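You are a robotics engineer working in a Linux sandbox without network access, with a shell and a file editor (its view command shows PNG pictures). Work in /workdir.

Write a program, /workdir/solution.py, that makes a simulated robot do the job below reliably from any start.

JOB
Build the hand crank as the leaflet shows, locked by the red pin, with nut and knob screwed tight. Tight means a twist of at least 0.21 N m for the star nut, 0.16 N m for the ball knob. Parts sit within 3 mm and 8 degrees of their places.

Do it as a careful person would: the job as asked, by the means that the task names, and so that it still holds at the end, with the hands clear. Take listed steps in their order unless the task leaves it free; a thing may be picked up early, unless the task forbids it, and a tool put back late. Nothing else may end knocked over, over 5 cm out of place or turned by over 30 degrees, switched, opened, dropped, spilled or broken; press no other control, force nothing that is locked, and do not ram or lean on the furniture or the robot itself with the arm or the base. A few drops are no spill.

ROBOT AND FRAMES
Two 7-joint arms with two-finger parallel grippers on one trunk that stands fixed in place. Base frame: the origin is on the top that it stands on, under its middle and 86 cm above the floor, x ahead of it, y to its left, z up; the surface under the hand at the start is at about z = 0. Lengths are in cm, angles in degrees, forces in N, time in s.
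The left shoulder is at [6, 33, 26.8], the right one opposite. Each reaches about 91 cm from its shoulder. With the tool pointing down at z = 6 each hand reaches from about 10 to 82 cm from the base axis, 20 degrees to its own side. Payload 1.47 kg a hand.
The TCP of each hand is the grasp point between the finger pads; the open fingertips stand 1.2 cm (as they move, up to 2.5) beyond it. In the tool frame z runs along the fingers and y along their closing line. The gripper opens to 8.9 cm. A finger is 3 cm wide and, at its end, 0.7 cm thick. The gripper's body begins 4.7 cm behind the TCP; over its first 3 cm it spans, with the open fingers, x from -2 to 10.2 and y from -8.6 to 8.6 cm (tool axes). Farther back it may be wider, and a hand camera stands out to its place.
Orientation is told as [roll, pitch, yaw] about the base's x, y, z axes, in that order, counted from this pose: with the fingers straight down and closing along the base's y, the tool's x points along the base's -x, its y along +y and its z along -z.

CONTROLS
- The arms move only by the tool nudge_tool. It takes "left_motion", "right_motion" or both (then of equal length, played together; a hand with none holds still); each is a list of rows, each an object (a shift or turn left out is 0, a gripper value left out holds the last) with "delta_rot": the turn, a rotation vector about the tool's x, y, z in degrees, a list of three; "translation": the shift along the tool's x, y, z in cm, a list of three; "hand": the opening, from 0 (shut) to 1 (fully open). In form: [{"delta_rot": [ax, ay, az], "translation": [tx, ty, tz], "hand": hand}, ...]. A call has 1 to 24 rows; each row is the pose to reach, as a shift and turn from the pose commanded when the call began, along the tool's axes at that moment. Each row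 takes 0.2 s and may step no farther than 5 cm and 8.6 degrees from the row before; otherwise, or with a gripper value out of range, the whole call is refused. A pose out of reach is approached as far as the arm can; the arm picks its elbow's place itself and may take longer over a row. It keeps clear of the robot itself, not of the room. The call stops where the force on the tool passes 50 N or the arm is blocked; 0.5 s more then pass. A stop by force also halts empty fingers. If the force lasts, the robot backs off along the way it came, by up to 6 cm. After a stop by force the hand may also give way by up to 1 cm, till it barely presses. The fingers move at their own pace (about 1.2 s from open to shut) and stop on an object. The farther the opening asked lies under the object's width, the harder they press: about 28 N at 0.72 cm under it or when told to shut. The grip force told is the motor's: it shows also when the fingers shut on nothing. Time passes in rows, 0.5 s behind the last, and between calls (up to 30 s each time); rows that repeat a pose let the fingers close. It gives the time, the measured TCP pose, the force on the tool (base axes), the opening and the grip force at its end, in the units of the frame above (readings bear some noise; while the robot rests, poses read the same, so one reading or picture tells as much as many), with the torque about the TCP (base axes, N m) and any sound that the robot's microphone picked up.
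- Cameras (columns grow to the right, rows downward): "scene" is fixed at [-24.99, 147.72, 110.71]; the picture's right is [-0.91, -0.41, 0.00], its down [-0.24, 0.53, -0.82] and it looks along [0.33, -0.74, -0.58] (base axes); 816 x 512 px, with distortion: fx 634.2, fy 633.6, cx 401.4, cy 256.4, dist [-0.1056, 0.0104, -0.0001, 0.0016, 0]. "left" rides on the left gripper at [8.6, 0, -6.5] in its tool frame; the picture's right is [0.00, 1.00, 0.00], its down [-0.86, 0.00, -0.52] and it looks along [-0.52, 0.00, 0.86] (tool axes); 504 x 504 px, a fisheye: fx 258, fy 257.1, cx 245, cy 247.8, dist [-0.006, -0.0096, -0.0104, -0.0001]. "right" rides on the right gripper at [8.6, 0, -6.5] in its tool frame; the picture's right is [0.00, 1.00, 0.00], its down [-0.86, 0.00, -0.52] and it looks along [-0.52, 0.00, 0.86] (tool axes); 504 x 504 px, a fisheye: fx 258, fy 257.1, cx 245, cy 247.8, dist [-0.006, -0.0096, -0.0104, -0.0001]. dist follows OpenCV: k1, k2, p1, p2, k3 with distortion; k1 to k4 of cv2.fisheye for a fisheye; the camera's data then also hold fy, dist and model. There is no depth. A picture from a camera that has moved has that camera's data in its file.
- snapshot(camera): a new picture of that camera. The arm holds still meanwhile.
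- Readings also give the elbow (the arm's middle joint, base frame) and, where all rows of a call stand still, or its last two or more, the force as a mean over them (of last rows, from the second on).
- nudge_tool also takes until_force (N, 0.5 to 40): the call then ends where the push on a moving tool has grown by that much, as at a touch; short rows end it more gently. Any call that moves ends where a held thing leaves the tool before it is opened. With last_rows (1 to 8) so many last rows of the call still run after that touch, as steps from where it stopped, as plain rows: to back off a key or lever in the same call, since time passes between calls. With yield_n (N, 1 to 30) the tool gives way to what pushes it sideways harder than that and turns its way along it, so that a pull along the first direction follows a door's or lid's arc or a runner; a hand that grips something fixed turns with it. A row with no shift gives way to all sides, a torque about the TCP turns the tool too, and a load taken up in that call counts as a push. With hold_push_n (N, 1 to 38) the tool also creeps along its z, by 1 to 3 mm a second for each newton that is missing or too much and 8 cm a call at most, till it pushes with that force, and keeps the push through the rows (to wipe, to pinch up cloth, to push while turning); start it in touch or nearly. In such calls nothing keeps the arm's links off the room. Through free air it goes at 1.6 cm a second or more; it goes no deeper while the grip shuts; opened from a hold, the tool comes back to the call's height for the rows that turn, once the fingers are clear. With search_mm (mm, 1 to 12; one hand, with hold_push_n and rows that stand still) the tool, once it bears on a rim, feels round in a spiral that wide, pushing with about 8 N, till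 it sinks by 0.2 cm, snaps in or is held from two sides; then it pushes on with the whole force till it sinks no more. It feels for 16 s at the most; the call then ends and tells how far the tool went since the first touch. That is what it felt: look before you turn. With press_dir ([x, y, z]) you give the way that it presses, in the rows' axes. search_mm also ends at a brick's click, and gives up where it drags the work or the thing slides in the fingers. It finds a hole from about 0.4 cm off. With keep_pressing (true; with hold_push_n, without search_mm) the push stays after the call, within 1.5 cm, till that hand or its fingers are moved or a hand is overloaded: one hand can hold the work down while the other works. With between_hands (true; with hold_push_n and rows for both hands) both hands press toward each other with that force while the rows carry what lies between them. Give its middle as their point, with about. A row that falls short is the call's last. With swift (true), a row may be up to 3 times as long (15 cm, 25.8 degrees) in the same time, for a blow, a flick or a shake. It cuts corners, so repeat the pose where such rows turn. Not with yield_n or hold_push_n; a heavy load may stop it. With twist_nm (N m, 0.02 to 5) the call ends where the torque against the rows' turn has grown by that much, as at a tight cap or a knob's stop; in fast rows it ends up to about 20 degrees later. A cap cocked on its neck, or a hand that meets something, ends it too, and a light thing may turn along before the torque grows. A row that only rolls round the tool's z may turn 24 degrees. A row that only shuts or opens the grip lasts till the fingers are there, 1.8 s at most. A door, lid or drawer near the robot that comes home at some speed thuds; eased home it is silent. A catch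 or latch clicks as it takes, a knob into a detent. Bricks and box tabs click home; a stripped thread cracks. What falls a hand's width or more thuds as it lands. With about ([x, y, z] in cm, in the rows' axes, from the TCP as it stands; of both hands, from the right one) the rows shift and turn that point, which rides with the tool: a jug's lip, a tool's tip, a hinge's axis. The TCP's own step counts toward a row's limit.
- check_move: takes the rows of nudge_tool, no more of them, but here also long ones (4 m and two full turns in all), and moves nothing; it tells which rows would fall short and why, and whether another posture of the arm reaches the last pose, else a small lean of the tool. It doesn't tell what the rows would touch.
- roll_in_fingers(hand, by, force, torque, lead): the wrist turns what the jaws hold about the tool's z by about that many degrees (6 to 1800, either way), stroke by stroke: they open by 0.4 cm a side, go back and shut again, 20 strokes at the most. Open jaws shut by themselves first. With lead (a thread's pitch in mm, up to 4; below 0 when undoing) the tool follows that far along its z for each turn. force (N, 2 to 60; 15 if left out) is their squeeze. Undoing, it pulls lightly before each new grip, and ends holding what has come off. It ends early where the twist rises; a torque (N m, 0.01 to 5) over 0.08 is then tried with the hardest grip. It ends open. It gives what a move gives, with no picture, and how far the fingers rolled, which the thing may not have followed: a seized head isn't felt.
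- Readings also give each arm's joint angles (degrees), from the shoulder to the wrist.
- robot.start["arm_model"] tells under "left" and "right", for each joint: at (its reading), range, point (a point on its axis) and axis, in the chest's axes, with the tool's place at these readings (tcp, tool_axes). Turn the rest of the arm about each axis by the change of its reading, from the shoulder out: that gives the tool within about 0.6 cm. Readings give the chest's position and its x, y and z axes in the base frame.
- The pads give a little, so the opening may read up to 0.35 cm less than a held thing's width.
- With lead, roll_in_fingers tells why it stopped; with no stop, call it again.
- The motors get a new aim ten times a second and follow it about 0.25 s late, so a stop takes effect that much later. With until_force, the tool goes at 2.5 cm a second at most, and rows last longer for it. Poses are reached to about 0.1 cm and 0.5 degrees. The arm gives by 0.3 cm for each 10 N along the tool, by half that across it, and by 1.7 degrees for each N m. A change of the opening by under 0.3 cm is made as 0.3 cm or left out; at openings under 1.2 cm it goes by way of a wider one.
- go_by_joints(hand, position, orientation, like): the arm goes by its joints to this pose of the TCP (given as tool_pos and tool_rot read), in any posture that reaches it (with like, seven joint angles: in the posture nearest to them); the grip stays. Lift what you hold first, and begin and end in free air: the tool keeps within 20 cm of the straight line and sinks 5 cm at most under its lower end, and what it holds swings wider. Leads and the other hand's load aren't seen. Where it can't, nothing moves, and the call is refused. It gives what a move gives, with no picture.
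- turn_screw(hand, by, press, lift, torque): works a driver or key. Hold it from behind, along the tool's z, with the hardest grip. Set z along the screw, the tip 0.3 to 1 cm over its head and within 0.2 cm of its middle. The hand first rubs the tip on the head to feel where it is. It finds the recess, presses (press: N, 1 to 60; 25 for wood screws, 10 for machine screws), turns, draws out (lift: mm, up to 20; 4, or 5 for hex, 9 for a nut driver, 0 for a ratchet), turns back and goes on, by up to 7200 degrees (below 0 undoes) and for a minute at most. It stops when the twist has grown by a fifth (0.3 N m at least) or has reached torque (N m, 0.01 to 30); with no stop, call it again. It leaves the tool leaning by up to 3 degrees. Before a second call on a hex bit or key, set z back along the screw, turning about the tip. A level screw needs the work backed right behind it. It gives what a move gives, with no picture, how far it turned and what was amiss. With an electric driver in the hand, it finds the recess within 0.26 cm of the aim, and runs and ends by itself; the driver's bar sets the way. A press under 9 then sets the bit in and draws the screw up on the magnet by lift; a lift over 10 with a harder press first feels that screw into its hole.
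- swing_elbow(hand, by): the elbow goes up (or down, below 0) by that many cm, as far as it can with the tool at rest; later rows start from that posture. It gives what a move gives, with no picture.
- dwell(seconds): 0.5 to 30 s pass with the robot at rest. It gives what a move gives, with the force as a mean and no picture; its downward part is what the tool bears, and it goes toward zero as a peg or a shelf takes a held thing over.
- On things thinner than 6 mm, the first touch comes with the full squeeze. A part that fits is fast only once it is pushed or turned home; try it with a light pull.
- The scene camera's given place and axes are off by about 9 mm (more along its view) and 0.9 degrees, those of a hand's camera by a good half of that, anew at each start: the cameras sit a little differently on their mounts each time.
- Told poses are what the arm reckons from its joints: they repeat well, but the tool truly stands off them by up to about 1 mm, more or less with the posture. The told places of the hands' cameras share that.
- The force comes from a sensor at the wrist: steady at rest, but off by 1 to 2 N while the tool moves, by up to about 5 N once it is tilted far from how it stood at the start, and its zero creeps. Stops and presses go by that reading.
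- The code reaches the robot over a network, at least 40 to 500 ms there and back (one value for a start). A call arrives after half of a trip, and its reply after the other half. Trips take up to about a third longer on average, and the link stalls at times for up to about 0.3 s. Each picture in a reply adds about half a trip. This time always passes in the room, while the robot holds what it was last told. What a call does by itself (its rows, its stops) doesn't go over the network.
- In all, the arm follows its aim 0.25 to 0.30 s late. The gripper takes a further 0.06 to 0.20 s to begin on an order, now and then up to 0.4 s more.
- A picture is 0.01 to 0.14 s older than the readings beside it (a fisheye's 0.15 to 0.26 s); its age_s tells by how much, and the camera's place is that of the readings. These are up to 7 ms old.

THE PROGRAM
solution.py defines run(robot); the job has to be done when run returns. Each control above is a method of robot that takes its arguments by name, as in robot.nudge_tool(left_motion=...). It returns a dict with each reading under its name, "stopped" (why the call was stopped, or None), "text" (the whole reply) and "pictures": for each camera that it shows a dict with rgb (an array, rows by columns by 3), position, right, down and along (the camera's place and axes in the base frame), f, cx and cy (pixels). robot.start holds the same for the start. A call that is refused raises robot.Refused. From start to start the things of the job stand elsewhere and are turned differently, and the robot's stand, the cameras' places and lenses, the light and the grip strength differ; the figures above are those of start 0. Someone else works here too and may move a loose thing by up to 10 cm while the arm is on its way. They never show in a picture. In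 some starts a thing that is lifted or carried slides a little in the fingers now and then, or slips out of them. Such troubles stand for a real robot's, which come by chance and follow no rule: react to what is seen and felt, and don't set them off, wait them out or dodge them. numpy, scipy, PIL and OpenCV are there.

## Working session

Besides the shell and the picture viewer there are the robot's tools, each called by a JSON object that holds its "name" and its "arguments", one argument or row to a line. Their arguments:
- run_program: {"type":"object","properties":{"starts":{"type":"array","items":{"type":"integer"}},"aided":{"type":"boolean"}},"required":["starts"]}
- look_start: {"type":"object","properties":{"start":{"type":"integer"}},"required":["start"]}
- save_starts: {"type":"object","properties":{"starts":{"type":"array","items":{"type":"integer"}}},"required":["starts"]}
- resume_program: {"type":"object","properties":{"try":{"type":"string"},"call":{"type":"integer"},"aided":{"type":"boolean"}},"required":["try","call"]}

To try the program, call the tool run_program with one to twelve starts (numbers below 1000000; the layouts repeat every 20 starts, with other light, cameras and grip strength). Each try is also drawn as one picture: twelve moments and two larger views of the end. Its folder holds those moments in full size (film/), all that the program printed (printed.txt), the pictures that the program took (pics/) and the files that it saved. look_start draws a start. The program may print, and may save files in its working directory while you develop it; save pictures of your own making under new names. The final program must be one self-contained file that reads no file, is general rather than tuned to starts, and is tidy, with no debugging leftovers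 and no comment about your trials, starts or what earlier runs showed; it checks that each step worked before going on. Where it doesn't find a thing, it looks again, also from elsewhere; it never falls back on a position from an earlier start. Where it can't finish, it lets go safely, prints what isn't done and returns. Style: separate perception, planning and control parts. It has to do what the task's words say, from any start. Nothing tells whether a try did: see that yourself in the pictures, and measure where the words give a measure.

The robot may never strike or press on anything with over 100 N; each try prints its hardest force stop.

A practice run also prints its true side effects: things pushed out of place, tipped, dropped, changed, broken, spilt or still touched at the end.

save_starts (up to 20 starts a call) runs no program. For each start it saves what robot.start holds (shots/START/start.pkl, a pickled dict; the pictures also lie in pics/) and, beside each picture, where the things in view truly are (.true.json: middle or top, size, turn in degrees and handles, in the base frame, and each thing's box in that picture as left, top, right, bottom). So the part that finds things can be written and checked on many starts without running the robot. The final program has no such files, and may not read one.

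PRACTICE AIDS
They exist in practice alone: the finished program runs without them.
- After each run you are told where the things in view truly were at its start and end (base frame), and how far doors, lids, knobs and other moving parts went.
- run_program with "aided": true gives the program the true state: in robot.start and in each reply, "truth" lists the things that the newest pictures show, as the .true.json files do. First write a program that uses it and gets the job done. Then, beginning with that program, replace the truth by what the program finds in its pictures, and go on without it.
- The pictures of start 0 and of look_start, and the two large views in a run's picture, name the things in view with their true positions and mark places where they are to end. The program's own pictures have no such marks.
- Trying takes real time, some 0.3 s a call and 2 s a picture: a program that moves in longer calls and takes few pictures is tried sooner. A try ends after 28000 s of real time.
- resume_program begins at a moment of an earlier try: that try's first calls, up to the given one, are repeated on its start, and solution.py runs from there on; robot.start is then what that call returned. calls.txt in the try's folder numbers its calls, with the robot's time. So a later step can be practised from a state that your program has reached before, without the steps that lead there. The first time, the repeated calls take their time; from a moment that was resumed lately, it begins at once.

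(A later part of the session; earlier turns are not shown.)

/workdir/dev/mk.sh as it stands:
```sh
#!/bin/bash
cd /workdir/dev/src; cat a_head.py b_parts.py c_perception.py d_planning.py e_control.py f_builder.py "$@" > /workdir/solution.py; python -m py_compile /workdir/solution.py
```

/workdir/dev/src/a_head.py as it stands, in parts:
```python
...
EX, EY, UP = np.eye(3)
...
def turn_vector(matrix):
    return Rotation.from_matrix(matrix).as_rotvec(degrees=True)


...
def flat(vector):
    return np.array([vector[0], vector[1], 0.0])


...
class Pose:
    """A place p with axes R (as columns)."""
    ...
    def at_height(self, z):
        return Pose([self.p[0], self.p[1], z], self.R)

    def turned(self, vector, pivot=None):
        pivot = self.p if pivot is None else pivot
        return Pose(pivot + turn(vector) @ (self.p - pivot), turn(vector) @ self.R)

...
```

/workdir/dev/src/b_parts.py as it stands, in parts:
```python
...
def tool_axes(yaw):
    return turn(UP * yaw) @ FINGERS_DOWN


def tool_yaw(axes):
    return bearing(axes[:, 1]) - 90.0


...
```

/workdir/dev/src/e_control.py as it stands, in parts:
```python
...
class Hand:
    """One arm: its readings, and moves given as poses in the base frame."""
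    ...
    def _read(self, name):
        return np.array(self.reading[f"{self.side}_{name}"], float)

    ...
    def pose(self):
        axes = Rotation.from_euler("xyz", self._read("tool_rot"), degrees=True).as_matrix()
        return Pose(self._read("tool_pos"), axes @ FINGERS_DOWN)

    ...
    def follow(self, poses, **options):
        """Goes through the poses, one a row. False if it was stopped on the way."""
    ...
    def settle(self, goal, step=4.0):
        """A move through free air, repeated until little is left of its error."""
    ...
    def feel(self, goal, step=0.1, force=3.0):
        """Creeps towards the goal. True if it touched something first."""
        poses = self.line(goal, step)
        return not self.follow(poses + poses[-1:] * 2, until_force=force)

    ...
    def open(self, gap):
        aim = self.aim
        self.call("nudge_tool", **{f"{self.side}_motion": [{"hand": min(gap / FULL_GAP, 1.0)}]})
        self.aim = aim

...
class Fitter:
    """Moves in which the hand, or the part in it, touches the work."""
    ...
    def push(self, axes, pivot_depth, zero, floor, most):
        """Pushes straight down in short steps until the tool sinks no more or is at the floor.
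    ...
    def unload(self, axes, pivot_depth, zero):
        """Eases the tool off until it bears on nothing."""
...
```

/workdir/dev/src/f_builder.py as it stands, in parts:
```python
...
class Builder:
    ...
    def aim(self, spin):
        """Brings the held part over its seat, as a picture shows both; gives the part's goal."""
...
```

```bash
cd /workdir/dev/src; cat d_planning.py x_debug.py; cat ../pl.py ../vw.py
```

```text
# =============================================================================
# Planning
# =============================================================================

WORK_YAW = -90.0        # the middle of the left wrist's range, with the camera beside the work
CLEAR_LEVEL = 11.3      # over the board: what hangs no lower than this passes over all the work
OPEN_BY = 1.6           # the fingers come down this much wider than the part
LEANS = (0, 7, 10, 14, 22, 30, 40, 50, 60)

# Hand poses (x, y, z, yaw) from which the camera sees the board, and others for a second look.
LOOKOUTS = (
    ((32, 46, 26, -90), (32, 30, 26, -90), (32, 14, 26, -90), (32, -2, 26, -90),
     (30, 10, 22, -150), (32, 22, 24, -210), (32, 34, 22, -270), (28, 34, 22, -180)),
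    ((30, 58, 24, -130), (39, 44, 22, -90), (39, 26, 22, -90), (39, 8, 22, -90),
     (34, -14, 24, -90), (24, 2, 21, -120), (25, 18, 21, -120), (27, 40, 21, -120)),
)
PARKED = Pose([34, -27, 31], tool_axes(60))


def lookouts(group):
    return [Pose(place, tool_axes(yaw)) for *place, yaw in group]


def seat_lookouts(seat, mount):
    """Two hand poses from which the camera sees a seat, from steeply above and at a slant."""
    over = Pose(seat.p, tool_axes(mount.yaw)).at_height(mount.p[2] + 16.2)
    return [over.shifted(mount.R[:, 0] * ahead) for ahead in (4.0, -6.0)]


def route(start, wrist, goals, shoulder, step, swing):
    """Poses from start through the goals, turning the way for which the last joint, now at wrist, has room."""
    poses = []
    for goal in goals:
        yaw = wrap(tool_yaw(goal.R) - tool_yaw(start.R))
        wrist += yaw - wrap(bearing(goal.at(WRIST) - shoulder) - bearing(start.at(WRIST) - shoulder))
        yaw, wrist = yaw + wrap(wrist) - wrist, wrap(wrist)
        lean = turn_vector(start.R.T @ turn(UP * -yaw) @ goal.R)
        count = math.ceil(max(np.linalg.norm(goal.p - start.p) / step, (abs(yaw) + np.linalg.norm(lean)) / swing, 1))
        poses += [Pose(start.p + (goal.p - start.p) * s, turn(UP * yaw * s) @ start.R @ turn(lean * s))
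                  for s in np.arange(1, count + 1) / count]
        start = goal
    return poses


def overpass(start, goal, board, load=()):
    """Poses over start and over goal between which the hand, with the load's points, clears the work."""
    points = np.vstack([finger_corners(0.0), BODY_CORNERS, *load])
    level = board + CLEAR_LEVEL - min((points @ pose.R[2]).min() for pose in (start, goal))
    return [pose.at_height(max(level, pose.p[2])) for pose in (start, goal)]


def hold_lean(hold):
    """The angle between the fingers and the axis of the part that they hold."""
    return 180.0 - hold.tilt


def squared(part, hold):
    """The hold as closed fingers leave it: square to their pads."""
    axes = align(hold.axis, hold.axis * [1, 0, 1]) @ hold.R
    if 0 < part.period < 360:
        axes = axes @ turn(UP * wrap(bearing(axes[1]) - 90.0, part.period))
    return Pose(hold.at(UP * part.grip) - axes[:, 2] * part.grip, axes)


def holds(part, pose, mount):
    """The ways to grip a part that lies so, each as the part's pose in the tool's frame."""
    if pose.tilt > 8 and part.period in (0, 360):
        level = bearing(pose.R.T @ np.cross(UP, pose.axis))
        azimuths = level + np.arange(0, 360, 15)
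    else:
        azimuths = 90.0 + np.arange(0, 360, part.period if 0 < part.period < 360 else 15)
    for azimuth in azimuths:
        closing = pose.R @ turn(UP * azimuth) @ EX
        if abs(closing[2]) > 0.5:
            continue
        down = unit(closing * closing[2] - UP)
        along = unit(closing * (closing @ pose.axis) - pose.axis)
        leaning = [turn(closing * lean * side) @ down for lean in LEANS for side in (-1, 1) if lean or side > 0]
        for approach in leaning + [along] * (0.1 < angle_between(along, down) < 60):
            lean = angle_between(approach, -pose.axis)
            depth = part.depth - min(0.9 * math.sin(math.radians(lean)), part.depth - 0.12)
            tool = Pose(pose.at(UP * part.grip) + approach * (depth - finger_length(part.width)),
                        np.stack([np.cross(closing, approach), closing, approach], 1))
            tips = tool.at(finger_corners(part.width))
            sunk = max((floor_under(tips, mount) + 0.05 - tips[:, 2]).max(), 0.0)
            if sunk * -approach[2] < depth + 0.05:
                yield tool.shifted(UP * sunk).inverse() @ pose


def spins(part, pose):
    """The pose in all the turns about its axis that are as good."""
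    step = part.period if part in (SPROCKET, ARM) else 15
    return [pose @ Pose.upright([0, 0, 0], spin) for spin in np.arange(0, 360, step)]


def both_ends(part, pose):
    """The poses by which a part may be told: a lying bushing is the same from either end."""
    if part is BUSHING and pose.tilt > 60:
        return [pose, pose.turned(pose.R[:, 0] * 180, pose.at(part.solid.centre))]
    return [pose]


@dataclass
class Transfer:
    origin: Pose        # where the part lies
    hold: Pose          # its pose in the tool's frame
    goal: Pose          # where it is to go


class Planner:
    """Chooses grips and places that keep the hand clear of the scene and within the arm's reach."""

    def __init__(self, scene, shoulder, reaches):
        self.scene, self.shoulder, self.reaches = scene, shoulder, reaches

    def _points(self, *without):
        return np.vstack([pose.at(solid.skin) for solid, pose in self.scene.things(*without)])

    def _clear(self, tool, gap, points, finger_room):
        """Whether the hand can come straight down to this pose."""
        corners, mount = tool.at(BODY_CORNERS), self.scene.mount
        if (np.linalg.norm(flat(tool.at(WRIST) - self.shoulder)) < 17.0 or room_behind(corners, mount).min() < 0
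                or (corners[:, 2] - floor_under(corners, mount)).min() < 0.6):
            return False
        local = tool.inverse().at(np.vstack([points - UP * lift for lift in (0, 1.5, 4)]))
        return (finger_distance(local, gap).min() > finger_room
                and palm_distance(local).min() > 0.3 and camera_distance(local).min() > 0.6)

    def _effort(self, tool, yaw, per_degree):
        return abs(wrap(tool_yaw(tool.R) - yaw)) * per_degree + angle_between(tool.axis, -UP) * 0.2

    def transfer(self, part, start, goals):
        """The cheapest way to take a part from where it lies to one of the goals, or None."""
        scene, gap = self.scene, part.width + OPEN_BY
        around, lying = self._points(part), scene.poses[part]
        room = -0.25 if scene.on_seat(part, lying) else 0.1
        options, verdicts = [], {}
        for pose in both_ends(part, lying):
            for hold in holds(part, pose, scene.mount):
                effort = self._effort(pose @ hold.inverse(), WORK_YAW, 0.03) + hold_lean(hold) * 0.6
                options += [(effort + self._effort(goal @ hold.inverse(), scene.mount.yaw, 0.1),
                             Transfer(pose, hold, goal)) for goal in goals]

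        def good(test, tool, *details):
            key = (test, *np.r_[tool.p * 2, tool.R.ravel() * 20].round())
            if key not in verdicts:
                verdicts[key] = test(tool, *details)
            return verdicts[key]

        def way_in(grasp):
            return [*overpass(start, grasp, scene.board), grasp]

        def can_grip(grasp):
            return (self._clear(grasp, gap, around, room) and self._clear(grasp, gap, lying.at(part.solid.skin), -0.05)
                    and self.reaches(way_in(grasp)))

        def can_place(release, grasp, hold):
            onward = [*overpass(grasp, release, scene.board, [hold.at(part.solid.skin)]), release]
            return self._clear(release, part.width + 0.6, around, -0.25) and self.reaches(way_in(grasp) + onward)

        for _, plan in sorted(options, key=lambda option: option[0]):
            grasp = plan.origin @ plan.hold.inverse()
            if good(can_grip, grasp) and good(can_place, plan.goal @ plan.hold.inverse(), grasp, plan.hold):
                return plan
        return None

    def to_seat(self, part, start):
        """A transfer to the part's seat; one that is on its way down there already keeps its turn."""
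        seat, pose = seat_pose(part, self.scene.poses), self.scene.poses[part]
        if self.scene.on_seat(part, pose):
            return self.transfer(part, start, [seat @ Pose.upright([0, 0, 0], (seat.inverse() @ pose).yaw)])
        return self.transfer(part, start, spins(part, seat))

    def to_better_rest(self, part, start):
        """A transfer that leaves the part on a free spot, as upright as can be."""
        pose = self.scene.poses[part]
        rests = [Pose(R=turn(EY * pitch) @ turn(EX * roll)) for roll, pitch in [(0, 0)] * (part is not PIN) + [*part.fallen]]
        for rest in sorted((rest for rest in rests if rest.tilt < pose.tilt - 25), key=lambda rest: rest.tilt) + [pose]:
            plan = self.transfer(part, start, self.rests(part, rest.R))
            if plan:
                return plan
        return None

    def free_place(self, part):
        """The spot on the board, within easy reach, that has most room round it."""
        mount, points = self.scene.mount, self._points(part)[::5]
        (left, near), (right, far) = np.array(BOARD_CORNERS) + [[7, 6], [-7, -8]]
        spots = mount.at([[x, y, 0] for x in np.arange(left, right) for y in np.arange(near, far)])
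        room = np.linalg.norm((spots[:, None] - points)[..., :2], axis=-1).min(1)
        reach = np.linalg.norm((spots - self.shoulder)[:, :2], axis=-1)
        return spots[np.argmax(np.minimum(room, 9) + np.minimum(reach, 26))]

    def rests(self, part, axes):
        """The part lying with this tilt on a free spot, at each heading for which there is room."""
        spot, points = self.free_place(part), self._points(part)[::5]
        poses = []
        for yaw in np.arange(0, 360, 15):
            pose = Pose(R=turn(UP * yaw) @ axes)
            skin = pose.at(part.solid.skin)
            pose = pose.shifted(spot - [*pose.at(part.solid.centre)[:2], skin[:, 2].min()])
            if np.linalg.norm((pose.at(part.solid.skin)[::5, None] - points)[..., :2], axis=-1).min() > 0.8:
                poses.append(pose)
        return poses


import pickle, time, traceback, sys
LOG = []
np.set_printoptions(precision=2, suppress=True, linewidth=170)
TRUE = {BRONZE: 'bronze thrust', BUSHING: 'brass bushing', SPROCKET: 'chain sprocket', ARM: 'crank arm', STEEL: 'steel top', NUT: 'star nut', PIN: 'lock pin', KNOB: 'ball knob', MOUNT: 'crank mount'}
CENTRE = {BRONZE: [0, 0, .2], BUSHING: [0, 0, 1.9], SPROCKET: [0, 0, 1.85], ARM: [5.8, 0, 1.25], STEEL: [0, 0, .15], NUT: [0, 0, .8], PIN: [0, 0, 3.4], KNOB: [0, 0, 2.07], MOUNT: [5, 0, 4.8]}
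class D: b = None; truth = {}; f = open('dbg.txt', 'w')
def log(*a):
    print('%4d' % D.b.hand.reading['clock'], *a, file=D.f, flush=True)
def show(part, pose):
    if pose is None: return None
    s = '%s t%.1f y%.1f' % (pose.at(CENTRE[part]), pose.tilt, pose.yaw if pose.tilt < 15 else bearing(pose.axis))
    t = D.truth.get(part)
    return s + (' TRUE d%s t%s y%s' % (pose.at(CENTRE[part]) - t['centre'], t['tilt'], t['yaw']) if t else '')
def after(cls, name, fn):
    old = getattr(cls, name)
    def new(self, *a, **k):
        t = time.process_time(); r = old(self, *a, **k); t = time.process_time() - t
        m = fn(self, r, *a)
        if m: log(name, *m, '(%.0fs)' % t if t > 3 else '')
        return r
    setattr(cls, name, new)
def _picture(self):
    self.follow([self.aim] * 2)
    r = self.robot.snapshot(camera=self.side); p = r['pictures'][self.side]
    D.truth = {part: t for part in TRUE for t in r.get('truth', []) if TRUE[part] in t['name']}
    f = sys._getframe(2); tag = f.f_code.co_name + '/' + f.f_back.f_code.co_name
    sc = D.b.scene
    LOG.append(dict(tag=tag, cam={k: v for k, v in p.items() if k != 'rgb'}, tool=(self.pose.p, self.pose.R), gap=self.gap, truth=r.get('truth', []), clock=self.reading['clock'],
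                    part=getattr(D, 'part', None), scene=sc and dict(mounting=(sc.mounting.p, sc.mounting.R), poses={q.name: (P.p, P.R) for q, P in sc.poses.items()}, fitted=[q.name for q in sc.fitted], stands=[([q.name for q in TRUE if q.stand is s][0], P.p, P.R) for s, P in sc.stands]),
                    load=D.b.load and dict(hold=(D.b.load.hold.p, D.b.load.hold.R), seen=(D.b.load.seen.p, D.b.load.seen.R))))
    return p
Hand.picture = _picture
_judge = Scene._judge
def judge(self, part, pose, edges, views):
    D.sure = _judge(self, part, pose, edges, views); D.edges = edges; return D.sure
Scene._judge = judge
after(Scene, '_find', lambda s, r, part, *a: (part.name, a[3:], '%.2f' % r[1], show(part, r[0])))
after(Scene, 'confirm', lambda s, r, part, v, *a: len(v) == 1 and (part.name, r, '%.2f/%.2f' % (D.sure, D.edges), show(part, s.poses[part])))
after(Scene, 'inspect', lambda s, r, part, *a: (part.name, r, '%.2f/%.2f' % (D.sure, D.edges), r and (seat_pose(part, s.poses).inverse().at(s.poses[part].p), show(part, s.poses[part]))))
after(Scene, 'track_mount', lambda s, r, *a: (not r or D.truth) and (r, show(MOUNT, s.mount)))
after(Scene, 'track_arm', lambda s, r, *a: (r, show(ARM, s.poses[ARM])))
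after(Scene, 'in_hand', lambda s, r, part, hold, *a: ('%.2f' % r[1], r[0].p - hold.p, turn_vector(r[0].R @ hold.R.T).round(1)))
after(Builder, 'feel_board', lambda s, r: ('%.2f seen %.2f' % (r, s.scene.board),))
after(Builder, 'check_hold', lambda s, r, v: (show(s.load.part, v.tool @ s.load.hold), s.hand.gap))
after(Builder, 'lower', lambda s, r, goal: (r, '%.2f' % s.height_over(goal), goal.inverse().at((s.hand.pose @ s.load.hold).p)[:2], s.hand.force))
after(Builder, 'press', lambda s, r, goal, z: ('%.2f' % s.height_over(goal),))
after(Builder, 'align_arm', lambda s, r: r and (r,))
after(Fitter, 'find_hole', lambda s, r, hold, goal: (goal.inverse().at((s.hand.pose @ hold).p),))
after(Fitter, 'push', lambda s, r, *a: (s.hand.pose.p, s.hand.force, 'home %.2f' % (a[3] + .6)))
after(Fitter, 'screw_down', lambda s, r, *a: ('%.2f' % r, s.hand.reading['stopped']))
after(Fitter, 'tighten', lambda s, r, *a: ('%.2f' % r, s.hand.gap))
def _plan(s, r, part, *a):
    n, D.checks = D.checks, 0
    if not r: return (part.name, None, n)
    g, t = r.origin @ r.hold.inverse(), r.goal @ r.hold.inverse()
    return (part.name, 'lean %.0f grasp %s y%.0f l%.0f release y%.0f l%.0f checks %d' % (hold_lean(r.hold), g.p, tool_yaw(g.R), 180 - g.tilt, tool_yaw(t.R), 180 - t.tilt, n))
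after(Planner, 'transfer', _plan)
D.checks = 0
after(Hand, 'reaches', lambda s, r, g: setattr(D, 'checks', D.checks + 1))
_attempt = Builder.attempt
def attempt(self, part):
    D.part = part.name; log('=====', part.name, 'pic', len(LOG))
    try: return _attempt(self, part)
    except Trouble as e:
        log('TROUBLE', e, self.hand.pose.p, self.hand.gap, self.hand.reading['text'][:160] if 'short' in str(e) else ''); raise
Builder.attempt = attempt
_init = Builder.__init__
def init(self, robot): _init(self, robot); D.b = self
Builder.__init__ = init
_run = run
def run(robot):
    try: _run(robot)
    except Exception: print(traceback.format_exc()[-900:])
    finally: pickle.dump(LOG, open('log.pkl', 'wb'))
import sys,time,pickle,os
src=''.join(open('/workdir/dev/src/'+f).read() for f in ['a_head.py','b_parts.py','c_perception.py','d_planning.py'])
exec(compile(src,'src','exec'))
from rl import run as loadrun
from vw import grid
np.set_printoptions(precision=2,suppress=True,linewidth=160)
TRUE = {BRONZE: 'bronze thrust', BUSHING: 'brass bushing', SPROCKET: 'chain sprocket', ARM: 'crank arm', STEEL: 'steel top', NUT: 'star nut', PIN: 'lock pin', KNOB: 'ball knob', MOUNT: 'crank mount'}
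H={BRONZE:.4,BUSHING:3.8,SPROCKET:3.7,ARM:0,STEEL:.3,NUT:1.6,PIN:6.8,KNOB:4.1,MOUNT:0}
def true_pose(part, truth):
    for t in truth:
        if TRUE[part] in t['name']:
            P = Pose.upright(t['centre'], t['yaw'])
            if part is ARM: P = P @ Pose(R=turn(EY * t['tilt']))
            return P @ Pose({ARM: [-5.8, 0, -1.25], MOUNT: [-5, 0, -4.8]}.get(part, [0, 0, -H[part] / 2]))
def views(name):
    L=loadrun('/workdir/runs/'+name); V=[]
    for l in L:
        v=View(l['cam'],Pose(*l['tool']),l['gap']); v.tag=l['tag']; v.truth=l['truth']; V.append(v)
    return V
def calibrated(name):
    V=views(name); S=[v for v in V if v.tag=='survey']
    f='/workdir/dev/cal_'+name+'.pkl'
    if os.path.exists(f): C=Pose(*pickle.load(open(f,'rb')))
    else:
        C=calibrate(S,3.3)
        for v in S: v.camera=v.told@C
        T=true_pose(MOUNT,S[1].truth)
        m,q=fit(MOUNT,T,S,[.3,.3,.6,0,0,2]); dz=T.p[2]-m.p[2]
        print('cal',C.p,turn_vector(C.R),'mount',m.p-T.p,round(m.yaw,2),q)
        C=C.shifted(S[0].told.R.T@UP*dz); pickle.dump((C.p,C.R),open(f,'wb'))
    for v in V: v.camera=v.told@C
    return V
def overlay(v,part,pose,others=(),size=400,pad=1.25,col=(0,255,0),text=''):
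    c=v.project(pose.at(part.solid.skin)); mid=(c.min(0)+c.max(0))/2; r=max((c.max(0)-c.min(0)).max()/2*pad,15); k=size/2/r
    M=np.array([[k,0,size/2-k*mid[0]],[0,k,size/2-k*mid[1]]])
    im=cv2.warpAffine(v.rgb,M,(size,size),flags=cv2.INTER_CUBIC)
    im=np.uint8(255*(im/255)**.7)
    O=Outline(part,pose,[v],others)
    if O.samples:
        sc=O.matches(pose)
        for q,c in zip(v.project(pose.at(O.samples[0][1]))*k+M[:,2],sc): cv2.circle(im,tuple(np.int32(q*16)),18,(int(255*(1-c)),int(255*c),int(255*(1-c))),-1,cv2.LINE_AA,4)
    cv2.putText(im,text,(3,14),0,.45,(255,255,0),1)
    return im
RUNS=['027_start7','028_start0','028_start2','028_start3','028_start9']
BY={p.name:p for p in [MOUNT,*LEAFLET_ORDER]}
def replay(name):
    """views of an x_debug run, each with .scene (as it was before the picture) and .load"""
    L=loadrun('/workdir/runs/'+name); V=[]
    first=next(l['scene'] for l in L if l['scene'])
    for l in L:
        v=View(l['cam'],Pose(*l['tool']),l['gap']); v.tag=l['tag']; v.truth=l['truth']; v.part=BY.get(l['part']); v.clock=l['clock']
        d=l['scene'] or first; s=Scene.__new__(Scene); s.mounting=Pose(*d['mounting']); s.poses={BY[k]:Pose(*P) for k,P in d['poses'].items()}
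        s.fitted=[BY[k] for k in d['fitted']]; s.stands=[(BY[k].stand,Pose(p,R)) for k,p,R in d['stands']]
        v.scene=s; s.correct([v]); v.load=l['load'] and {k:Pose(*P) for k,P in l['load'].items()}; V.append(v)
    return V
import pickle,numpy as np,cv2
from PIL import Image
def load(p): return pickle.load(open(p,'rb'))
def project(cam,P):
    P=np.asarray(P,float); d=P-np.array(cam['position'])
    x=d@np.array(cam['right']);y=d@np.array(cam['down']);z=d@np.array(cam['along'])
    k=cam['dist']
    if cam['model']=='fisheye':
        r=np.hypot(x,y)+1e-12; th=np.arctan2(r,z); t2=th*th
        s=th*(1+t2*(k[0]+t2*(k[1]+t2*(k[2]+t2*k[3]))))/r
        return np.stack([cam['cx']+cam['f']*x*s,cam['cy']+cam['fy']*y*s],-1)
    x=x/z;y=y/z;r2=x*x+y*y;s=1+r2*(k[0]+r2*(k[1]+r2*k[4]))
    return np.stack([cam['cx']+cam['f']*(x*s+2*k[2]*x*y+k[3]*(r2+2*x*x)),cam['cy']+cam['fy']*(y*s+k[2]*(r2+2*y*y)+2*k[3]*x*y)],-1)
def plane(cam,c,u,v,w,h,res):
    a=(np.arange(int(w*res))+.5)/res-w/2;b=(np.arange(int(h*res))+.5)/res-h/2
    P=np.array(c)+a[None,:,None]*np.array(u)+b[:,None,None]*np.array(v)
    q=project(cam,P).astype(np.float32)
    return cv2.remap(cam['rgb'],q[...,0],q[...,1],cv2.INTER_CUBIC)
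def grid(ims,n,path):
    ims=list(ims)
    while len(ims)%n: ims.append(ims[0]*0)
    Image.fromarray(np.vstack([np.hstack(ims[i:i+n]) for i in range(0,len(ims),n)])).save(path)
```

{"name": "resume_program", "arguments": {
  "try": "031_start2",
  "call": 209
}}

```text
start 2: the program ran to its end; ended at 367 s after 35 calls; force stops 0; side effects: crank sprocket is still touched; picture: runs/032_start2/film.png
truly, at the start (base frame, cm): bronze thrust washer middle [26.8, 48.0, 4.3], turned -90.0 degrees; brass bushing middle [30.3, 55.5, 5.2], turned -90.0 degrees; chain sprocket middle [38.3, 49.0, 5.1], turned -90.0 degrees; crank arm middle [41.8, 12.2, 4.5], turned -90.0 degrees; steel top washer middle [25.8, 40.0, 4.2], turned -90.0 degrees; lock pin middle [31.3, 6.5, 6.9], turned -90.0 degrees; star nut middle [26.3, 22.0, 4.1], turned -90.0 degrees; ball knob middle [28.3, 14.0, 5.3], turned -90.0 degrees; plywood sample middle [30.0, 71.0, 0.6], turned 90.0 degrees; nail middle [56.0, -15.0, 8.1], slid to 0.0 (shut 0.0, open 3.6); burred steel strip middle [41.0, -15.0, 0.3], turned 86.0 degrees; bright steel slide plate middle [29.0, 91.0, 0.4], turned 90.0 degrees; crank mount middle [36.3, 31.0, 8.1], turned -90.0 degrees; crank parts board middle [34.3, 31.0, 4.3], turned -90.0 degrees
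truly, at the end (base frame, cm): bronze thrust washer middle [36.4, 36.0, 6.8], turned -87.0 degrees; brass bushing middle [36.4, 36.0, 8.9], turned -87.0 degrees; chain sprocket middle [36.3, 36.1, 8.8], turned -90.0 degrees; crank arm middle [41.8, 12.2, 4.5], turned -90.0 degrees; steel top washer middle [25.8, 40.0, 4.2], turned -90.0 degrees; lock pin middle [31.3, 6.5, 6.9], turned -90.0 degrees; star nut middle [26.3, 22.0, 4.1], turned -90.0 degrees; ball knob middle [28.3, 14.0, 5.3], turned -90.0 degrees; crank mount middle [36.4, 31.0, 8.1], turned -90.0 degrees; crank parts board middle [34.3, 31.0, 4.3], turned -90.0 degrees; crank leaflet middle [58.0, 28.0, 13.0], turned -90.0 degrees; corded drill middle [39.1, -40.1, 3.1], turned -180.0 degrees; drill trigger middle [37.1, -38.4, 2.3], slid to -0.0 (shut 0.0, open 0.8); drill chuck middle [50.6, -33.5, 3.1], turned to 0.0 degrees (shut 0.0, open 360.0); burred steel strip middle [41.0, -15.0, 0.3], turned 86.0 degrees; nail middle [56.0, -15.0, 8.1], slid to 0.0 (shut 0.0, open 3.6)
truly, parts that move: nail slides from 0 (shut) to 36 (open) mm: 0 at the start, 0 to 0 on the way, 0 at the end; drill chuck turns from 0 (shut) to 360 (open) degrees: 0 at the start, 0 to 0 on the way, 0 at the end; bottom third sixteen-drawer parts cabinet drawer slides from 0 (shut) to 125 (open) mm: 0 at the start, 0 to 0 on the way, 0 at the end; bottom right sixteen-drawer parts cabinet drawer slides from 0 (shut) to 125 (open) mm: 0 at the start, 0 to 0 on the way, 0 at the end; drill trigger slides from 0 (shut) to 8 (open) mm: -0 at the start, -0 to -0 on the way, -0 at the end
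start [36.1  36.14 13.26] [ 0.69  0.65 24.9 ] [-0.14 -0.22  0.02] tilt [-0.2 -0.1] -89.9 
unloaded [36.16 36.15 13.26] [ 0.06 -0.57  0.25] [-0.01 -0.1   0.  ] tilt [0.2 0.1] -89.9 
twist 15 20 [36.18 36.14 13.25] [-6.91 -1.7  14.17] [-0.21  0.16 -0.08] tilt [-0.22  0.06] -69.8 
twist 15 -40 [36.25 36.16 13.25] [-5.7  -2.99 15.5 ] [-0.22  0.25  0.06] tilt [-0.38  0.17] -109.4 
twist 15 20 [36.24 36.19 13.25] [-6.08 -2.12 16.19] [-0.14  0.12 -0.06] tilt [-0.3  0.2] -90.1 
unloaded [36.18 36.17 13.23] [-0.82 -1.23  0.72] [-0.14  0.02  0.  ] tilt [-0.1 -0. ] -89.6 
twist 28 20 [36.33 36.21 13.26] [-13.97  -5.    27.59] [-0.28  0.17 -0.14] tilt [-0.23  0.16] -70.1 
twist 28 -40 [36.4  36.18 13.24] [-9.41 -4.03 27.54] [-0.47  0.46  0.11] tilt [-0.2   0.03] -109.5 
twist 28 20 [36.39 36.21 13.24] [-10.75  -3.3   27.88] [-0.46  0.29 -0.21] tilt [0. 0.] -90.3 
unloaded [36.38 36.2  13.25] [-1.08  0.24  0.3 ] [-0.04 -0.04  0.  ] tilt [0.1 0.1] -89.7 
open push [36.25 36.18 11.34] [-1.03 -0.87 37.49] [0.1  0.02 0.03] tilt [-0.2 -0. ] -89.9
```

```bash
cd /workdir/dev/src; cat > x_exp.py <<'EOF'


np.set_printoptions(precision=2, suppress=True, linewidth=170)
def mkhand(robot):
    robot.start.setdefault('arm_model', {'left': {'point': [[6, 33, 0]]}})
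    return Hand(robot, 'left')
def run(robot):
    h = mkhand(robot); f = Fitter(h); R = h.pose.R.copy(); R0 = tool_axes(tool_yaw(R))
    def say(t): print(t, h.pose.p, h.force, h._read('wrist_torque'), 'tilt', flat(turn_vector(h.pose.R @ R0.T))[:2], h.gap, h.reading['stopped'] or ''); return h.pose.p[2] < 12.9
    f.unload(R0, 3.0, np.zeros(3)); say('unloaded')
    h.open(2.9)
    old = h.nudge
    def nudge(*a, **k):
        r = old(*a, **k); say(' '); return r
    h.nudge = nudge
    f.push(R0, 3.0, np.zeros(3), 11.0, 40)
EOF
../mk.sh x_exp.py
```

```text
(no output)
```

{"name": "resume_program", "arguments": {
  "try": "031_start2",
  "call": 209
}}

```text
start 2: the program ran to its end; ended at 326 s after 15 calls; force stops 0; side effects: crank sprocket is still touched; picture: runs/033_start2/film.png
truly, at the start (base frame, cm): bronze thrust washer middle [26.8, 48.0, 4.3], turned -90.0 degrees; brass bushing middle [30.3, 55.5, 5.2], turned -90.0 degrees; chain sprocket middle [38.3, 49.0, 5.1], turned -90.0 degrees; crank arm middle [41.8, 12.2, 4.5], turned -90.0 degrees; steel top washer middle [25.8, 40.0, 4.2], turned -90.0 degrees; lock pin middle [31.3, 6.5, 6.9], turned -90.0 degrees; star nut middle [26.3, 22.0, 4.1], turned -90.0 degrees; ball knob middle [28.3, 14.0, 5.3], turned -90.0 degrees; plywood sample middle [30.0, 71.0, 0.6], turned 90.0 degrees; nail middle [56.0, -15.0, 8.1], slid to 0.0 (shut 0.0, open 3.6); burred steel strip middle [41.0, -15.0, 0.3], turned 86.0 degrees; bright steel slide plate middle [29.0, 91.0, 0.4], turned 90.0 degrees; crank mount middle [36.3, 31.0, 8.1], turned -90.0 degrees; crank parts board middle [34.3, 31.0, 4.3], turned -90.0 degrees
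truly, at the end (base frame, cm): bronze thrust washer middle [36.2, 36.0, 6.8], turned -90.0 degrees; brass bushing middle [36.2, 36.0, 8.9], turned -90.0 degrees; chain sprocket middle [36.2, 36.0, 10.7], turned -90.0 degrees; crank arm middle [41.8, 12.2, 4.5], turned -90.0 degrees; steel top washer middle [25.8, 40.0, 4.2], turned -90.0 degrees; lock pin middle [31.3, 6.5, 6.9], turned -90.0 degrees; star nut middle [26.3, 22.0, 4.1], turned -90.0 degrees; ball knob middle [28.3, 14.0, 5.3], turned -90.0 degrees; crank mount middle [36.3, 31.0, 8.1], turned -89.0 degrees; crank parts board middle [34.3, 31.0, 4.3], turned -90.0 degrees; crank leaflet middle [58.0, 28.0, 13.0], turned -90.0 degrees; corded drill middle [39.1, -40.1, 3.1], turned -180.0 degrees; drill trigger middle [37.1, -38.4, 2.3], slid to -0.0 (shut 0.0, open 0.8); drill chuck middle [50.6, -33.5, 3.1], turned to 0.0 degrees (shut 0.0, open 360.0); wing nut middle [58.4, 42.1, 38.1], turned 102.0 degrees; burred steel strip middle [41.0, -15.0, 0.3], turned 86.0 degrees
truly, parts that move: nail slides from 0 (shut) to 36 (open) mm: 0 at the start, 0 to 0 on the way, 0 at the end; drill trigger slides from 0 (shut) to 8 (open) mm: -0 at the start, -0 to -0 on the way, -0 at the end; drill chuck turns from 0 (shut) to 360 (open) degrees: 0 at the start, 0 to 0 on the way, 0 at the end
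unloaded [36.16 36.15 13.26] [ 0.06 -0.57  0.25] [-0.01 -0.1   0.  ] tilt [0.2 0.1] 2.41 
  [36.14 36.18 13.24] [-0.36 -1.63  3.35] [-0.05 -0.05  0.  ] tilt [0.1 0. ] 2.85 
  [36.13 36.18 13.24] [0.28 1.02 5.61] [-0.01 -0.04  0.  ] tilt [-0.2 -0.1] 2.85 
  [36.11 36.18 13.23] [0.22 0.77 9.36] [-0.02  0.01  0.  ] tilt [-0.2 -0.2] 2.89 
  [36.13 36.17 13.24] [-1.32 -0.44 14.29] [-0.09  0.03  0.  ] tilt [ 0.1 -0.2] 2.89 
  [36.11 36.16 13.23] [-1.21 -0.06 17.69] [-0.12  0.01  0.  ] tilt [ 0.1 -0.4] 2.92 
  [36.09 36.16 13.23] [-0.5  0.3 21. ] [-0.09 -0.04  0.01] tilt [ 0.1 -0.5] 2.92 
  [36.14 36.18 13.22] [-0.14 -1.77 24.98] [-0.16 -0.06  0.02] tilt [ 0.  -0.1] 2.96 
  [36.13 36.18 13.03] [ 0.51  1.78 27.31] [ 0.01 -0.07  0.09] tilt [ 0.  -0.3] 3.85 
  [36.12 36.18 13.12] [-1.25 -1.31 32.47] [-0.36  0.03  0.  ] tilt [-0.2 -0. ] 3.29 
  [36.12 36.16 13.2 ] [-1.57  1.49 37.21] [-0.3   0.07  0.02] tilt [-0.1 -0.2] 2.85 
  [36.09 36.17 13.2 ] [-1.44  0.74 38.73] [-0.28 -0.02  0.02] tilt [-0.2 -0.4] 2.85
```

```bash
cd /workdir/dev/src; cat > x_exp.py <<'EOF'


np.set_printoptions(precision=2, suppress=True, linewidth=170)
def mkhand(robot):
    robot.start.setdefault('arm_model', {'left': {'point': [[6, 33, 0]]}})
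    return Hand(robot, 'left')
def run(robot):
    h = mkhand(robot); f = Fitter(h); R = h.pose.R.copy(); R0 = tool_axes(tool_yaw(R))
    def say(t): print(t, h.pose.p, h.force, h.gap, h.reading['stopped'] or ''); return h.pose.p[2] < 12.9
    def truth():
        r = robot.snapshot(camera='left')
        print([(t['name'][:9], t['centre'][2], t['yaw'], t['tilt']) for t in r.get('truth', []) if t['name'][:5] in ('brass', 'chain', 'bronz')])
    f.unload(R0, 3.0, np.zeros(3)); say('unloaded'); truth()
    for k in range(4):
        h.nudge(UP * 0.15); say('up')
    truth()
    for k in range(6):
        h.nudge(UP * -0.15); say('dn')
    truth()
    for k in range(5):
        R0 = tool_axes(tool_yaw(h.pose.R))
        f.push(R0, 3.0, np.zeros(3), 11.0, 30)
        if say('push'): break
        s = h.aim; a = 8 * (1 if k % 2 else -1) * (k + 1)
        h.follow([s.turned(UP * a * k / 10) for k in range(1, 11)] + [s.turned(UP * a)] * 2)
        if say('twist %d' % a): break
        truth()
    truth()
EOF
../mk.sh x_exp.py
```

```text
(no output)
```

{"name": "resume_program", "arguments": {
  "try": "031_start2",
  "call": 209,
  "aided": true
}}

```text
start 2: the program ran to its end; ended at 360 s after 41 calls; force stops 0; side effects: crank sprocket is still touched; picture: runs/034_start2/film.png
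truly, at the start (base frame, cm): bronze thrust washer middle [26.8, 48.0, 4.3], turned -90.0 degrees; brass bushing middle [30.3, 55.5, 5.2], turned -90.0 degrees; chain sprocket middle [38.3, 49.0, 5.1], turned -90.0 degrees; crank arm middle [41.8, 12.2, 4.5], turned -90.0 degrees; steel top washer middle [25.8, 40.0, 4.2], turned -90.0 degrees; lock pin middle [31.3, 6.5, 6.9], turned -90.0 degrees; star nut middle [26.3, 22.0, 4.1], turned -90.0 degrees; ball knob middle [28.3, 14.0, 5.3], turned -90.0 degrees; plywood sample middle [30.0, 71.0, 0.6], turned 90.0 degrees; nail middle [56.0, -15.0, 8.1], slid to 0.0 (shut 0.0, open 3.6); burred steel strip middle [41.0, -15.0, 0.3], turned 86.0 degrees; bright steel slide plate middle [29.0, 91.0, 0.4], turned 90.0 degrees; crank mount middle [36.3, 31.0, 8.1], turned -90.0 degrees; crank parts board middle [34.3, 31.0, 4.3], turned -90.0 degrees
truly, at the end (base frame, cm): bronze thrust washer middle [36.2, 36.0, 6.8], turned -81.0 degrees; brass bushing middle [36.2, 36.0, 8.9], turned -113.0 degrees; chain sprocket middle [36.2, 36.0, 10.7], turned -114.0 degrees; crank arm middle [41.8, 12.2, 4.5], turned -90.0 degrees; steel top washer middle [25.8, 40.0, 4.2], turned -90.0 degrees; lock pin middle [31.3, 6.5, 6.9], turned -90.0 degrees; star nut middle [26.3, 22.0, 4.1], turned -90.0 degrees; ball knob middle [28.3, 14.0, 5.3], turned -90.0 degrees; crank mount middle [36.3, 31.0, 8.1], turned -89.0 degrees; crank parts board middle [34.3, 31.0, 4.3], turned -90.0 degrees; crank leaflet middle [58.0, 28.0, 13.0], turned -90.0 degrees; corded drill middle [39.1, -40.1, 3.1], turned -180.0 degrees; drill trigger middle [37.1, -38.4, 2.3], slid to -0.0 (shut 0.0, open 0.8); drill chuck middle [50.6, -33.5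, 3.1], turned to 0.0 degrees (shut 0.0, open 360.0); wing nut middle [58.4, 42.1, 38.1], turned 102.0 degrees; burred steel strip middle [41.0, -15.0, 0.3], turned 86.0 degrees
truly, parts that move: nail slides from 0 (shut) to 36 (open) mm: 0 at the start, 0 to 0 on the way, 0 at the end; drill trigger slides from 0 (shut) to 8 (open) mm: -0 at the start, -0 to -0 on the way, -0 at the end; drill chuck turns from 0 (shut) to 360 (open) degrees: 0 at the start, 0 to 0 on the way, 0 at the end
unloaded [36.16 36.15 13.26] [ 0.06 -0.57  0.25] 2.41 
[('bronze th', 6.8, -90.0, 0), ('brass bus', 8.9, -89.0, 1), ('chain spr', 10.7, -90.0, 0)]
up [36.15 36.16 13.39] [-0.17 -1.34  0.12] 2.41 
up [36.18 36.13 13.51] [-0.18 -0.21  0.02] 2.41 
up [36.18 36.15 13.66] [-0.2   0.09  0.06] 2.41 
up [36.14 36.13 13.82] [-0.27  0.07  0.04] 2.41 
[('bronze th', 6.8, -90.0, 0), ('brass bus', 9.5, -89.0, 1), ('chain spr', 11.3, -90.0, 0)]
dn [36.13 36.13 13.69] [-0.15  0.    0.02] 2.41 
dn [36.15 36.16 13.55] [-0.39 -0.58  0.03] 2.41 
dn [36.16 36.13 13.36] [-0.16 -0.13  0.05] 2.41 
dn [36.13 36.15 13.3 ] [-0.2   0.    0.03] 2.41 
dn [36.16 36.15 13.27] [-1.4   0.11  2.47] 2.41 
dn [36.17 36.15 13.27] [-2.58 -0.02  5.31] 2.41 
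[('bronze th', 6.8, -90.0, 0), ('brass bus', 8.9, -90.0, 1), ('chain spr', 10.7, -90.0, 0)]
push [36.15 36.15 13.27] [-0.56  0.16 26.79] 2.41 
twist -8 [36.16 36.11 13.27] [ 1.15 -1.13 25.85] 2.41 
[('bronze th', 6.8, -91.0, 0), ('brass bus', 8.9, -97.0, 0), ('chain spr', 10.7, -98.0, 1)]
push [36.19 36.1  13.27] [-0.9  -0.96 31.08] 2.41 
twist 16 [36.11 36.15 13.23] [-1.03 -1.75 31.55] 2.41 
[('bronze th', 6.8, -82.0, 0), ('brass bus', 8.9, -82.0, 0), ('chain spr', 10.7, -82.0, 1)]
push [36.1  36.15 13.23] [ 0.28 -1.28 28.84] 2.41 
twist -24 [36.2  36.09 13.29] [ 1.37 -2.53 27.51] 2.41 
[('bronze th', 6.8, -85.0, 0), ('brass bus', 8.9, -105.0, 0), ('chain spr', 10.7, -106.0, 0)]
push [36.2  36.11 13.29] [ 0.66  1.31 29.68] 2.41 
twist 32 [36.15 36.12 13.27] [ 0.05  1.14 30.88] 2.41 
[('bronze th', 6.8, -78.0, 0), ('brass bus', 8.9, -74.0, 0), ('chain spr', 10.7, -74.0, 1)]
push [36.15 36.11 13.28] [ 1.23  1.67 28.45] 2.41 
twist -40 [36.19 36.07 13.3 ] [ 0.45  0.25 28.2 ] 2.41 
[('bronze th', 6.8, -81.0, 0), ('brass bus', 8.9, -113.0, 1), ('chain spr', 10.7, -114.0, 0)]
[('bronze th', 6.8, -81.0, 0), ('brass bus', 8.9, -113.0, 1), ('chain spr', 10.7, -114.0, 0)]
```

```bash
cd /workdir/runs/031_start2; ls; grep -n -i -A22 "===== sprocket" dbg.txt | head -50 | cut -c1-200; sed -n 140,175p calls.txt | cut -c1-170
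```

```text
calls.txt
dbg.txt
film
film.png
log.pkl
pics
printed.txt
solution.py
29: 203 ===== sprocket pic 18
30- 203 transfer sprocket lean 0 grasp [38.28 49.16  7.87] y-90 l0 release y-90 l0 checks 2 
31- 216 confirm sprocket True 0.75/0.75 [38.37 49.09  5.12] t0.0 y0.3 
32- 227 confirm sprocket True 0.71/0.71 [38.49 49.08  5.12] t0.1 y0.5 
33- 227 in_hand 0.70 [ 0.11 -0.01 -0.1 ] [ 0.2  0.2 -0. ] 
34- 238 in_hand 0.67 [ 0.01  0.   -0.02] [0.  0.2 0.5] 
35- 238 check_hold [36.35 36.11 16.29] t0.2 y-0.0 2.41 
36- 270 find_hole [-0.01 -0.    3.07] 
37- 272 lower True 3.06 [-0.01 -0.01] [ 0.7  0.  -2.4] 
38- 296 push [36.09 36.12 13.43] [ 0.4   1.24 25.25] home 11.39 
39- 304 push [36.1  36.13 13.25] [ 0.69  0.65 24.9 ] home 11.39 
40- 311 push [36.17 36.22 13.24] [-0.8  -0.39 29.99] home 11.39 
41- 319 push [36.19 36.19 13.25] [ 0.37  0.45 33.82] home 11.39 
42- 326 push [36.22 36.19 13.25] [-3.98 -0.15 40.83] home 11.39 
43- 334 push [36.21 36.19 13.25] [ 1.87  0.61 40.66] home 11.39 
44- 337 press 1.86 
45- 346 inspect sprocket True 0.72/0.72 (array([0.03, 0.02, 1.83]), '[36.32 36.09 10.68] t0.0 y-89.8') 
46: 346 ===== sprocket pic 23
47- 346 transfer sprocket lean 0 grasp [36.32 36.09 13.42] y-90 l0 release y-90 l0 checks 2 
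48- 368 confirm sprocket True 0.61/0.61 [36.43 36.3  10.68] t0.1 y-89.5 
49- 368 in_hand 0.68 [-0.06 -0.02 -0.11] [ 0.3 -2.6 -0.3] 
50- 369 lower True 1.83 [-0.18  0.14] [-0.7  0.1  0. ] 
51- 383 push [36.28 36.13 13.25] [-0.29 -0.12 24.08] home 11.39 
52- 391 push [36.3  36.14 13.24] [-1.13 -0.59 29.91] home 11.39 
53- 405 push [36.23 36.13 13.23] [-1.64 -0.41 30.27] home 11.39 
54- 422 push [36.25 36.09 13.24] [-3.16  0.3  38.99] home 11.39 
55- 430 push [36.26 36.12 13.24] [ 1.76  0.74 40.62] home 11.39 
56- 433 press 1.88 
57- 442 inspect sprocket True 0.73/0.73 (array([0.03, 0.02, 1.84]), '[36.36 36.11 10.69] t0.0 y-89.7') 
58: 442 ===== sprocket pic 26
59- 442 transfer sprocket lean 0 grasp [36.36 36.11 13.43] y-90 l0 release y-90 l0 checks 2 
60- 464 confirm sprocket True 0.68/0.68 [36.49 36.28 10.72] t2.2 y-89.7 
61- 464 in_hand 0.70 [ 0.03 -0.01 -0.08] [ 0.3 -0.6 -0.3] 
62- 465 lower True 1.87 [-0.07  0.14] [-1.4 -0.1  0.4] 
63- 479 push [36.32 36.08 13.31] [-1.31  1.13 24.05] home 11.39 
64- 486 push [36.33 36.07 13.29] [ 2.08  1.26 28.36] home 11.39 
65- 494 push [36.3  36.03 13.27] [ 0.13 -0.48 32.79] home 11.39 
66- 513 push [36.08 36.03 11.39] [ 0.63 -0.59 36.99] home 11.39 
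67- 516 press 0.03 
68- 526 inspect sprocket True 0.67/0.67 (array([-0.07, -0.02,  0.05]), '[36.24 36.23  8.89] t0.0 y-90.2') 
69- 526 ===== crank arm pic 29
70- 526 transfer crank arm lean 0 grasp [41.89 18.19  5.77] y-90 l0 release y-90 l0 checks 2 
71- 540 confirm crank arm True 0.93/0.93 [41.92 12.43  4.52] t0.0 y-89.8 
72- 553 confirm crank arm True 0.90/0.90 [41.97 12.42  4.52] t0.1 y-90.3 
73- 553 in_hand 0.92 [-0.08  0.    0.08] [-0.3 -0.3 -0. ] 
74- 563 in_hand 0.89 [ 0.03 -0.   -0.01] [0.1 0.3 0. ] 
75- 563 check_hold [36.14 30.3  15.68] t0.3 y-90.7 4.4 
76- 578 lower True 0.06 [-0.06 -0.02] [-0.2  0.   0.5] 
77- 587 inspect crank arm True 0.90/0.90 (array([-0.03, -0.06,  0.12]), '[36.24 30.33  9.82] t4.6 y-89.9') 
78- 587 ===== steel washer pic 34
140 201.5 s nudge_tool
141 201.6 s snapshot
142 202.9 s nudge_tool
143 203.9 s nudge_tool
144 204.0 s snapshot
145 204.9 s check_move
146 205.0 s check_move
147 206.8 s nudge_tool
148 207.6 s nudge_tool
149 209.0 s nudge_tool
150 212.7 s nudge_tool
151 213.5 s nudge_tool
152 214.3 s nudge_tool
153 215.2 s nudge_tool
154 216.2 s nudge_tool
155 216.3 s snapshot
156 217.3 s nudge_tool
157 218.1 s nudge_tool
158 218.9 s nudge_tool
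159 222.0 s nudge_tool
160 222.8 s nudge_tool
161 223.6 s nudge_tool
162 224.4 s nudge_tool
163 225.3 s nudge_tool
164 226.7 s nudge_tool
165 227.9 s nudge_tool
166 228.1 s snapshot
167 230.6 s nudge_tool
168 232.4 s nudge_tool
169 233.6 s nudge_tool
170 234.5 s nudge_tool
171 235.4 s nudge_tool
172 236.2 s nudge_tool
173 237.0 s nudge_tool
174 238.1 s nudge_tool
175 238.2 s snapshot
```

```bash
cd /workdir/dev/src; cat > x_exp.py <<'EOF'


np.set_printoptions(precision=2, suppress=True, linewidth=170)
def mkhand(robot):
    robot.start.setdefault('arm_model', {'left': {'point': [[6, 33, 0]]}})
    return Hand(robot, 'left')
YAW = 7.5
def run(robot):
    h = mkhand(robot); f = Fitter(h)
    def say(t): print(t, h.pose.p, h.force, h.gap, h.reading['stopped'] or ''); return h.pose.p[2] < 11.6
    def truth():
        r = robot.snapshot(camera='left')
        print([(t['name'][:9], t['centre'], t['yaw'], t['tilt']) for t in r.get('truth', []) if t['name'][:5] in ('brass', 'chain')])
    R0 = tool_axes(-90 + YAW)
    h.settle(Pose([36.16, 36.15, 18.0], R0))
    for k in range(3):
        h.feel(h.aim.at_height(11.0), 0.12)
        if say('feel') or h.pose.p[2] < 14.9: break
        h.follow([h.aim] * 2, hold_push_n=4, search_mm=3); say('search')
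    truth()
    for most in (12, 20, 28, 36):
        f.push(R0, 3.0, np.zeros(3), 11.0, most)
        if say('push'): break
    truth()
EOF
../mk.sh x_exp.py
```

```text
(no output)
```

{"name": "resume_program", "arguments": {
  "try": "031_start2",
  "call": 175,
  "aided": true
}}

```text
start 2: the program ran to its end; ended at 323 s after 31 calls; force stops 0; side effects: crank sprocket is still touched; picture: runs/035_start2/film.png
truly, at the start (base frame, cm): bronze thrust washer middle [26.8, 48.0, 4.3], turned -90.0 degrees; brass bushing middle [30.3, 55.5, 5.2], turned -90.0 degrees; chain sprocket middle [38.3, 49.0, 5.1], turned -90.0 degrees; crank arm middle [41.8, 12.2, 4.5], turned -90.0 degrees; steel top washer middle [25.8, 40.0, 4.2], turned -90.0 degrees; lock pin middle [31.3, 6.5, 6.9], turned -90.0 degrees; star nut middle [26.3, 22.0, 4.1], turned -90.0 degrees; ball knob middle [28.3, 14.0, 5.3], turned -90.0 degrees; plywood sample middle [30.0, 71.0, 0.6], turned 90.0 degrees; nail middle [56.0, -15.0, 8.1], slid to 0.0 (shut 0.0, open 3.6); burred steel strip middle [41.0, -15.0, 0.3], turned 86.0 degrees; bright steel slide plate middle [29.0, 91.0, 0.4], turned 90.0 degrees; crank mount middle [36.3, 31.0, 8.1], turned -90.0 degrees; crank parts board middle [34.3, 31.0, 4.3], turned -90.0 degrees
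truly, at the end (base frame, cm): bronze thrust washer middle [36.2, 36.0, 6.8], turned -89.0 degrees; brass bushing middle [36.2, 36.0, 8.9], turned -89.0 degrees; chain sprocket middle [36.1, 36.0, 10.7], turned -82.0 degrees; crank arm middle [41.8, 12.2, 4.5], turned -90.0 degrees; steel top washer middle [25.8, 40.0, 4.2], turned -90.0 degrees; star nut middle [26.3, 22.0, 4.1], turned -90.0 degrees; ball knob middle [28.3, 14.0, 5.3], turned -90.0 degrees; crank mount middle [36.3, 31.0, 8.1], turned -89.0 degrees; crank parts board middle [34.3, 31.0, 4.3], turned -90.0 degrees; crank leaflet middle [58.0, 28.0, 13.0], turned -90.0 degrees; corded drill middle [39.1, -40.1, 3.1], turned -180.0 degrees; drill trigger middle [37.1, -38.4, 2.3], slid to -0.0 (shut 0.0, open 0.8); drill chuck middle [50.6, -33.5, 3.1], turned to 0.0 degrees (shut 0.0, open 360.0); wing nut middle [58.4, 42.1, 38.1], turned 102.0 degrees; burred steel strip middle [41.0, -15.0, 0.3], turned 86.0 degrees; nail middle [56.0, -15.0, 8.1], slid to 0.0 (shut 0.0, open 3.6)
truly, parts that move: nail slides from 0 (shut) to 36 (open) mm: 0 at the start, 0 to 0 on the way, 0 at the end; drill chuck turns from 0 (shut) to 360 (open) degrees: 0 at the start, 0 to 0 on the way, 0 at the end; bottom third sixteen-drawer parts cabinet drawer slides from 0 (shut) to 125 (open) mm: 0 at the start, 0 to 0 on the way, 0 at the end; bottom right sixteen-drawer parts cabinet drawer slides from 0 (shut) to 125 (open) mm: 0 at the start, 0 to 0 on the way, 0 at the end; drill trigger slides from 0 (shut) to 8 (open) mm: -0 at the start, -0 to -0 on the way, -0 at the end
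feel [36.19 36.17 15.42] [ 0.3 -0.1 -1.9] 2.41 stopped in row 5 (left hand): the force on the tool changed by as much as was asked; the commanded pose now lies on the row's line, as far along as the tool got
search [36.29 36.03 15.06] [-0.26 -0.19  2.38] 2.41 
feel [36.29 36.02 15.05] [-0.4  0.3  0.5] 2.41 stopped in row 2 (left hand): the force on the tool changed by as much as was asked; the commanded pose now lies on the row's line, as far along as the tool got
search [36.43 36.17 15.29] [-0.32 -0.04  1.7 ] 2.41 
feel [36.42 36.17 14.96] [-0.2  0.  -1.9] 2.41 stopped in row 5 (left hand): the force on the tool changed by as much as was asked; the commanded pose now lies on the row's line, as far along as the tool got
search [36.07 36.17 14.92] [0.11 0.19 2.09] 2.41 stopped in row 2 (left hand): it sank and bears again, or is held from two sides; the commanded pose is now the measured one
[('brass bus', [36.2, 36.0, 8.9], -90.0, 0), ('chain spr', [36.2, 36.0, 12.2], -82.0, 1)]
push [36.15 36.1  14.92] [-0.75  1.32 10.01] 2.41 
push [36.13 36.11 14.69] [ 1.7   0.17 18.15] 2.41 
push [36.08 36.13 13.47] [-0.01 -1.29 26.85] 2.41 
push [36.06 36.15 13.28] [-0.66 -0.6  36.25] 2.41 
[('brass bus', [36.2, 36.0, 8.9], -89.0, 0), ('chain spr', [36.1, 36.0, 10.7], -82.0, 1)]
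```

```bash
cd /workdir/dev/src; sed -i 's/^YAW = .*/YAW = 13.5/; s/\[36.16, 36.15, 18.0\]/[36.14, 36.12, 18.0]/; s/^        if say(.feel.) or.*/        if h.pose.p[2] < 15.1: break/; s/search_mm=3); say(.search.)/search_mm=3)/' x_exp.py; ../mk.sh x_exp.py
```

```text
(no output)
```

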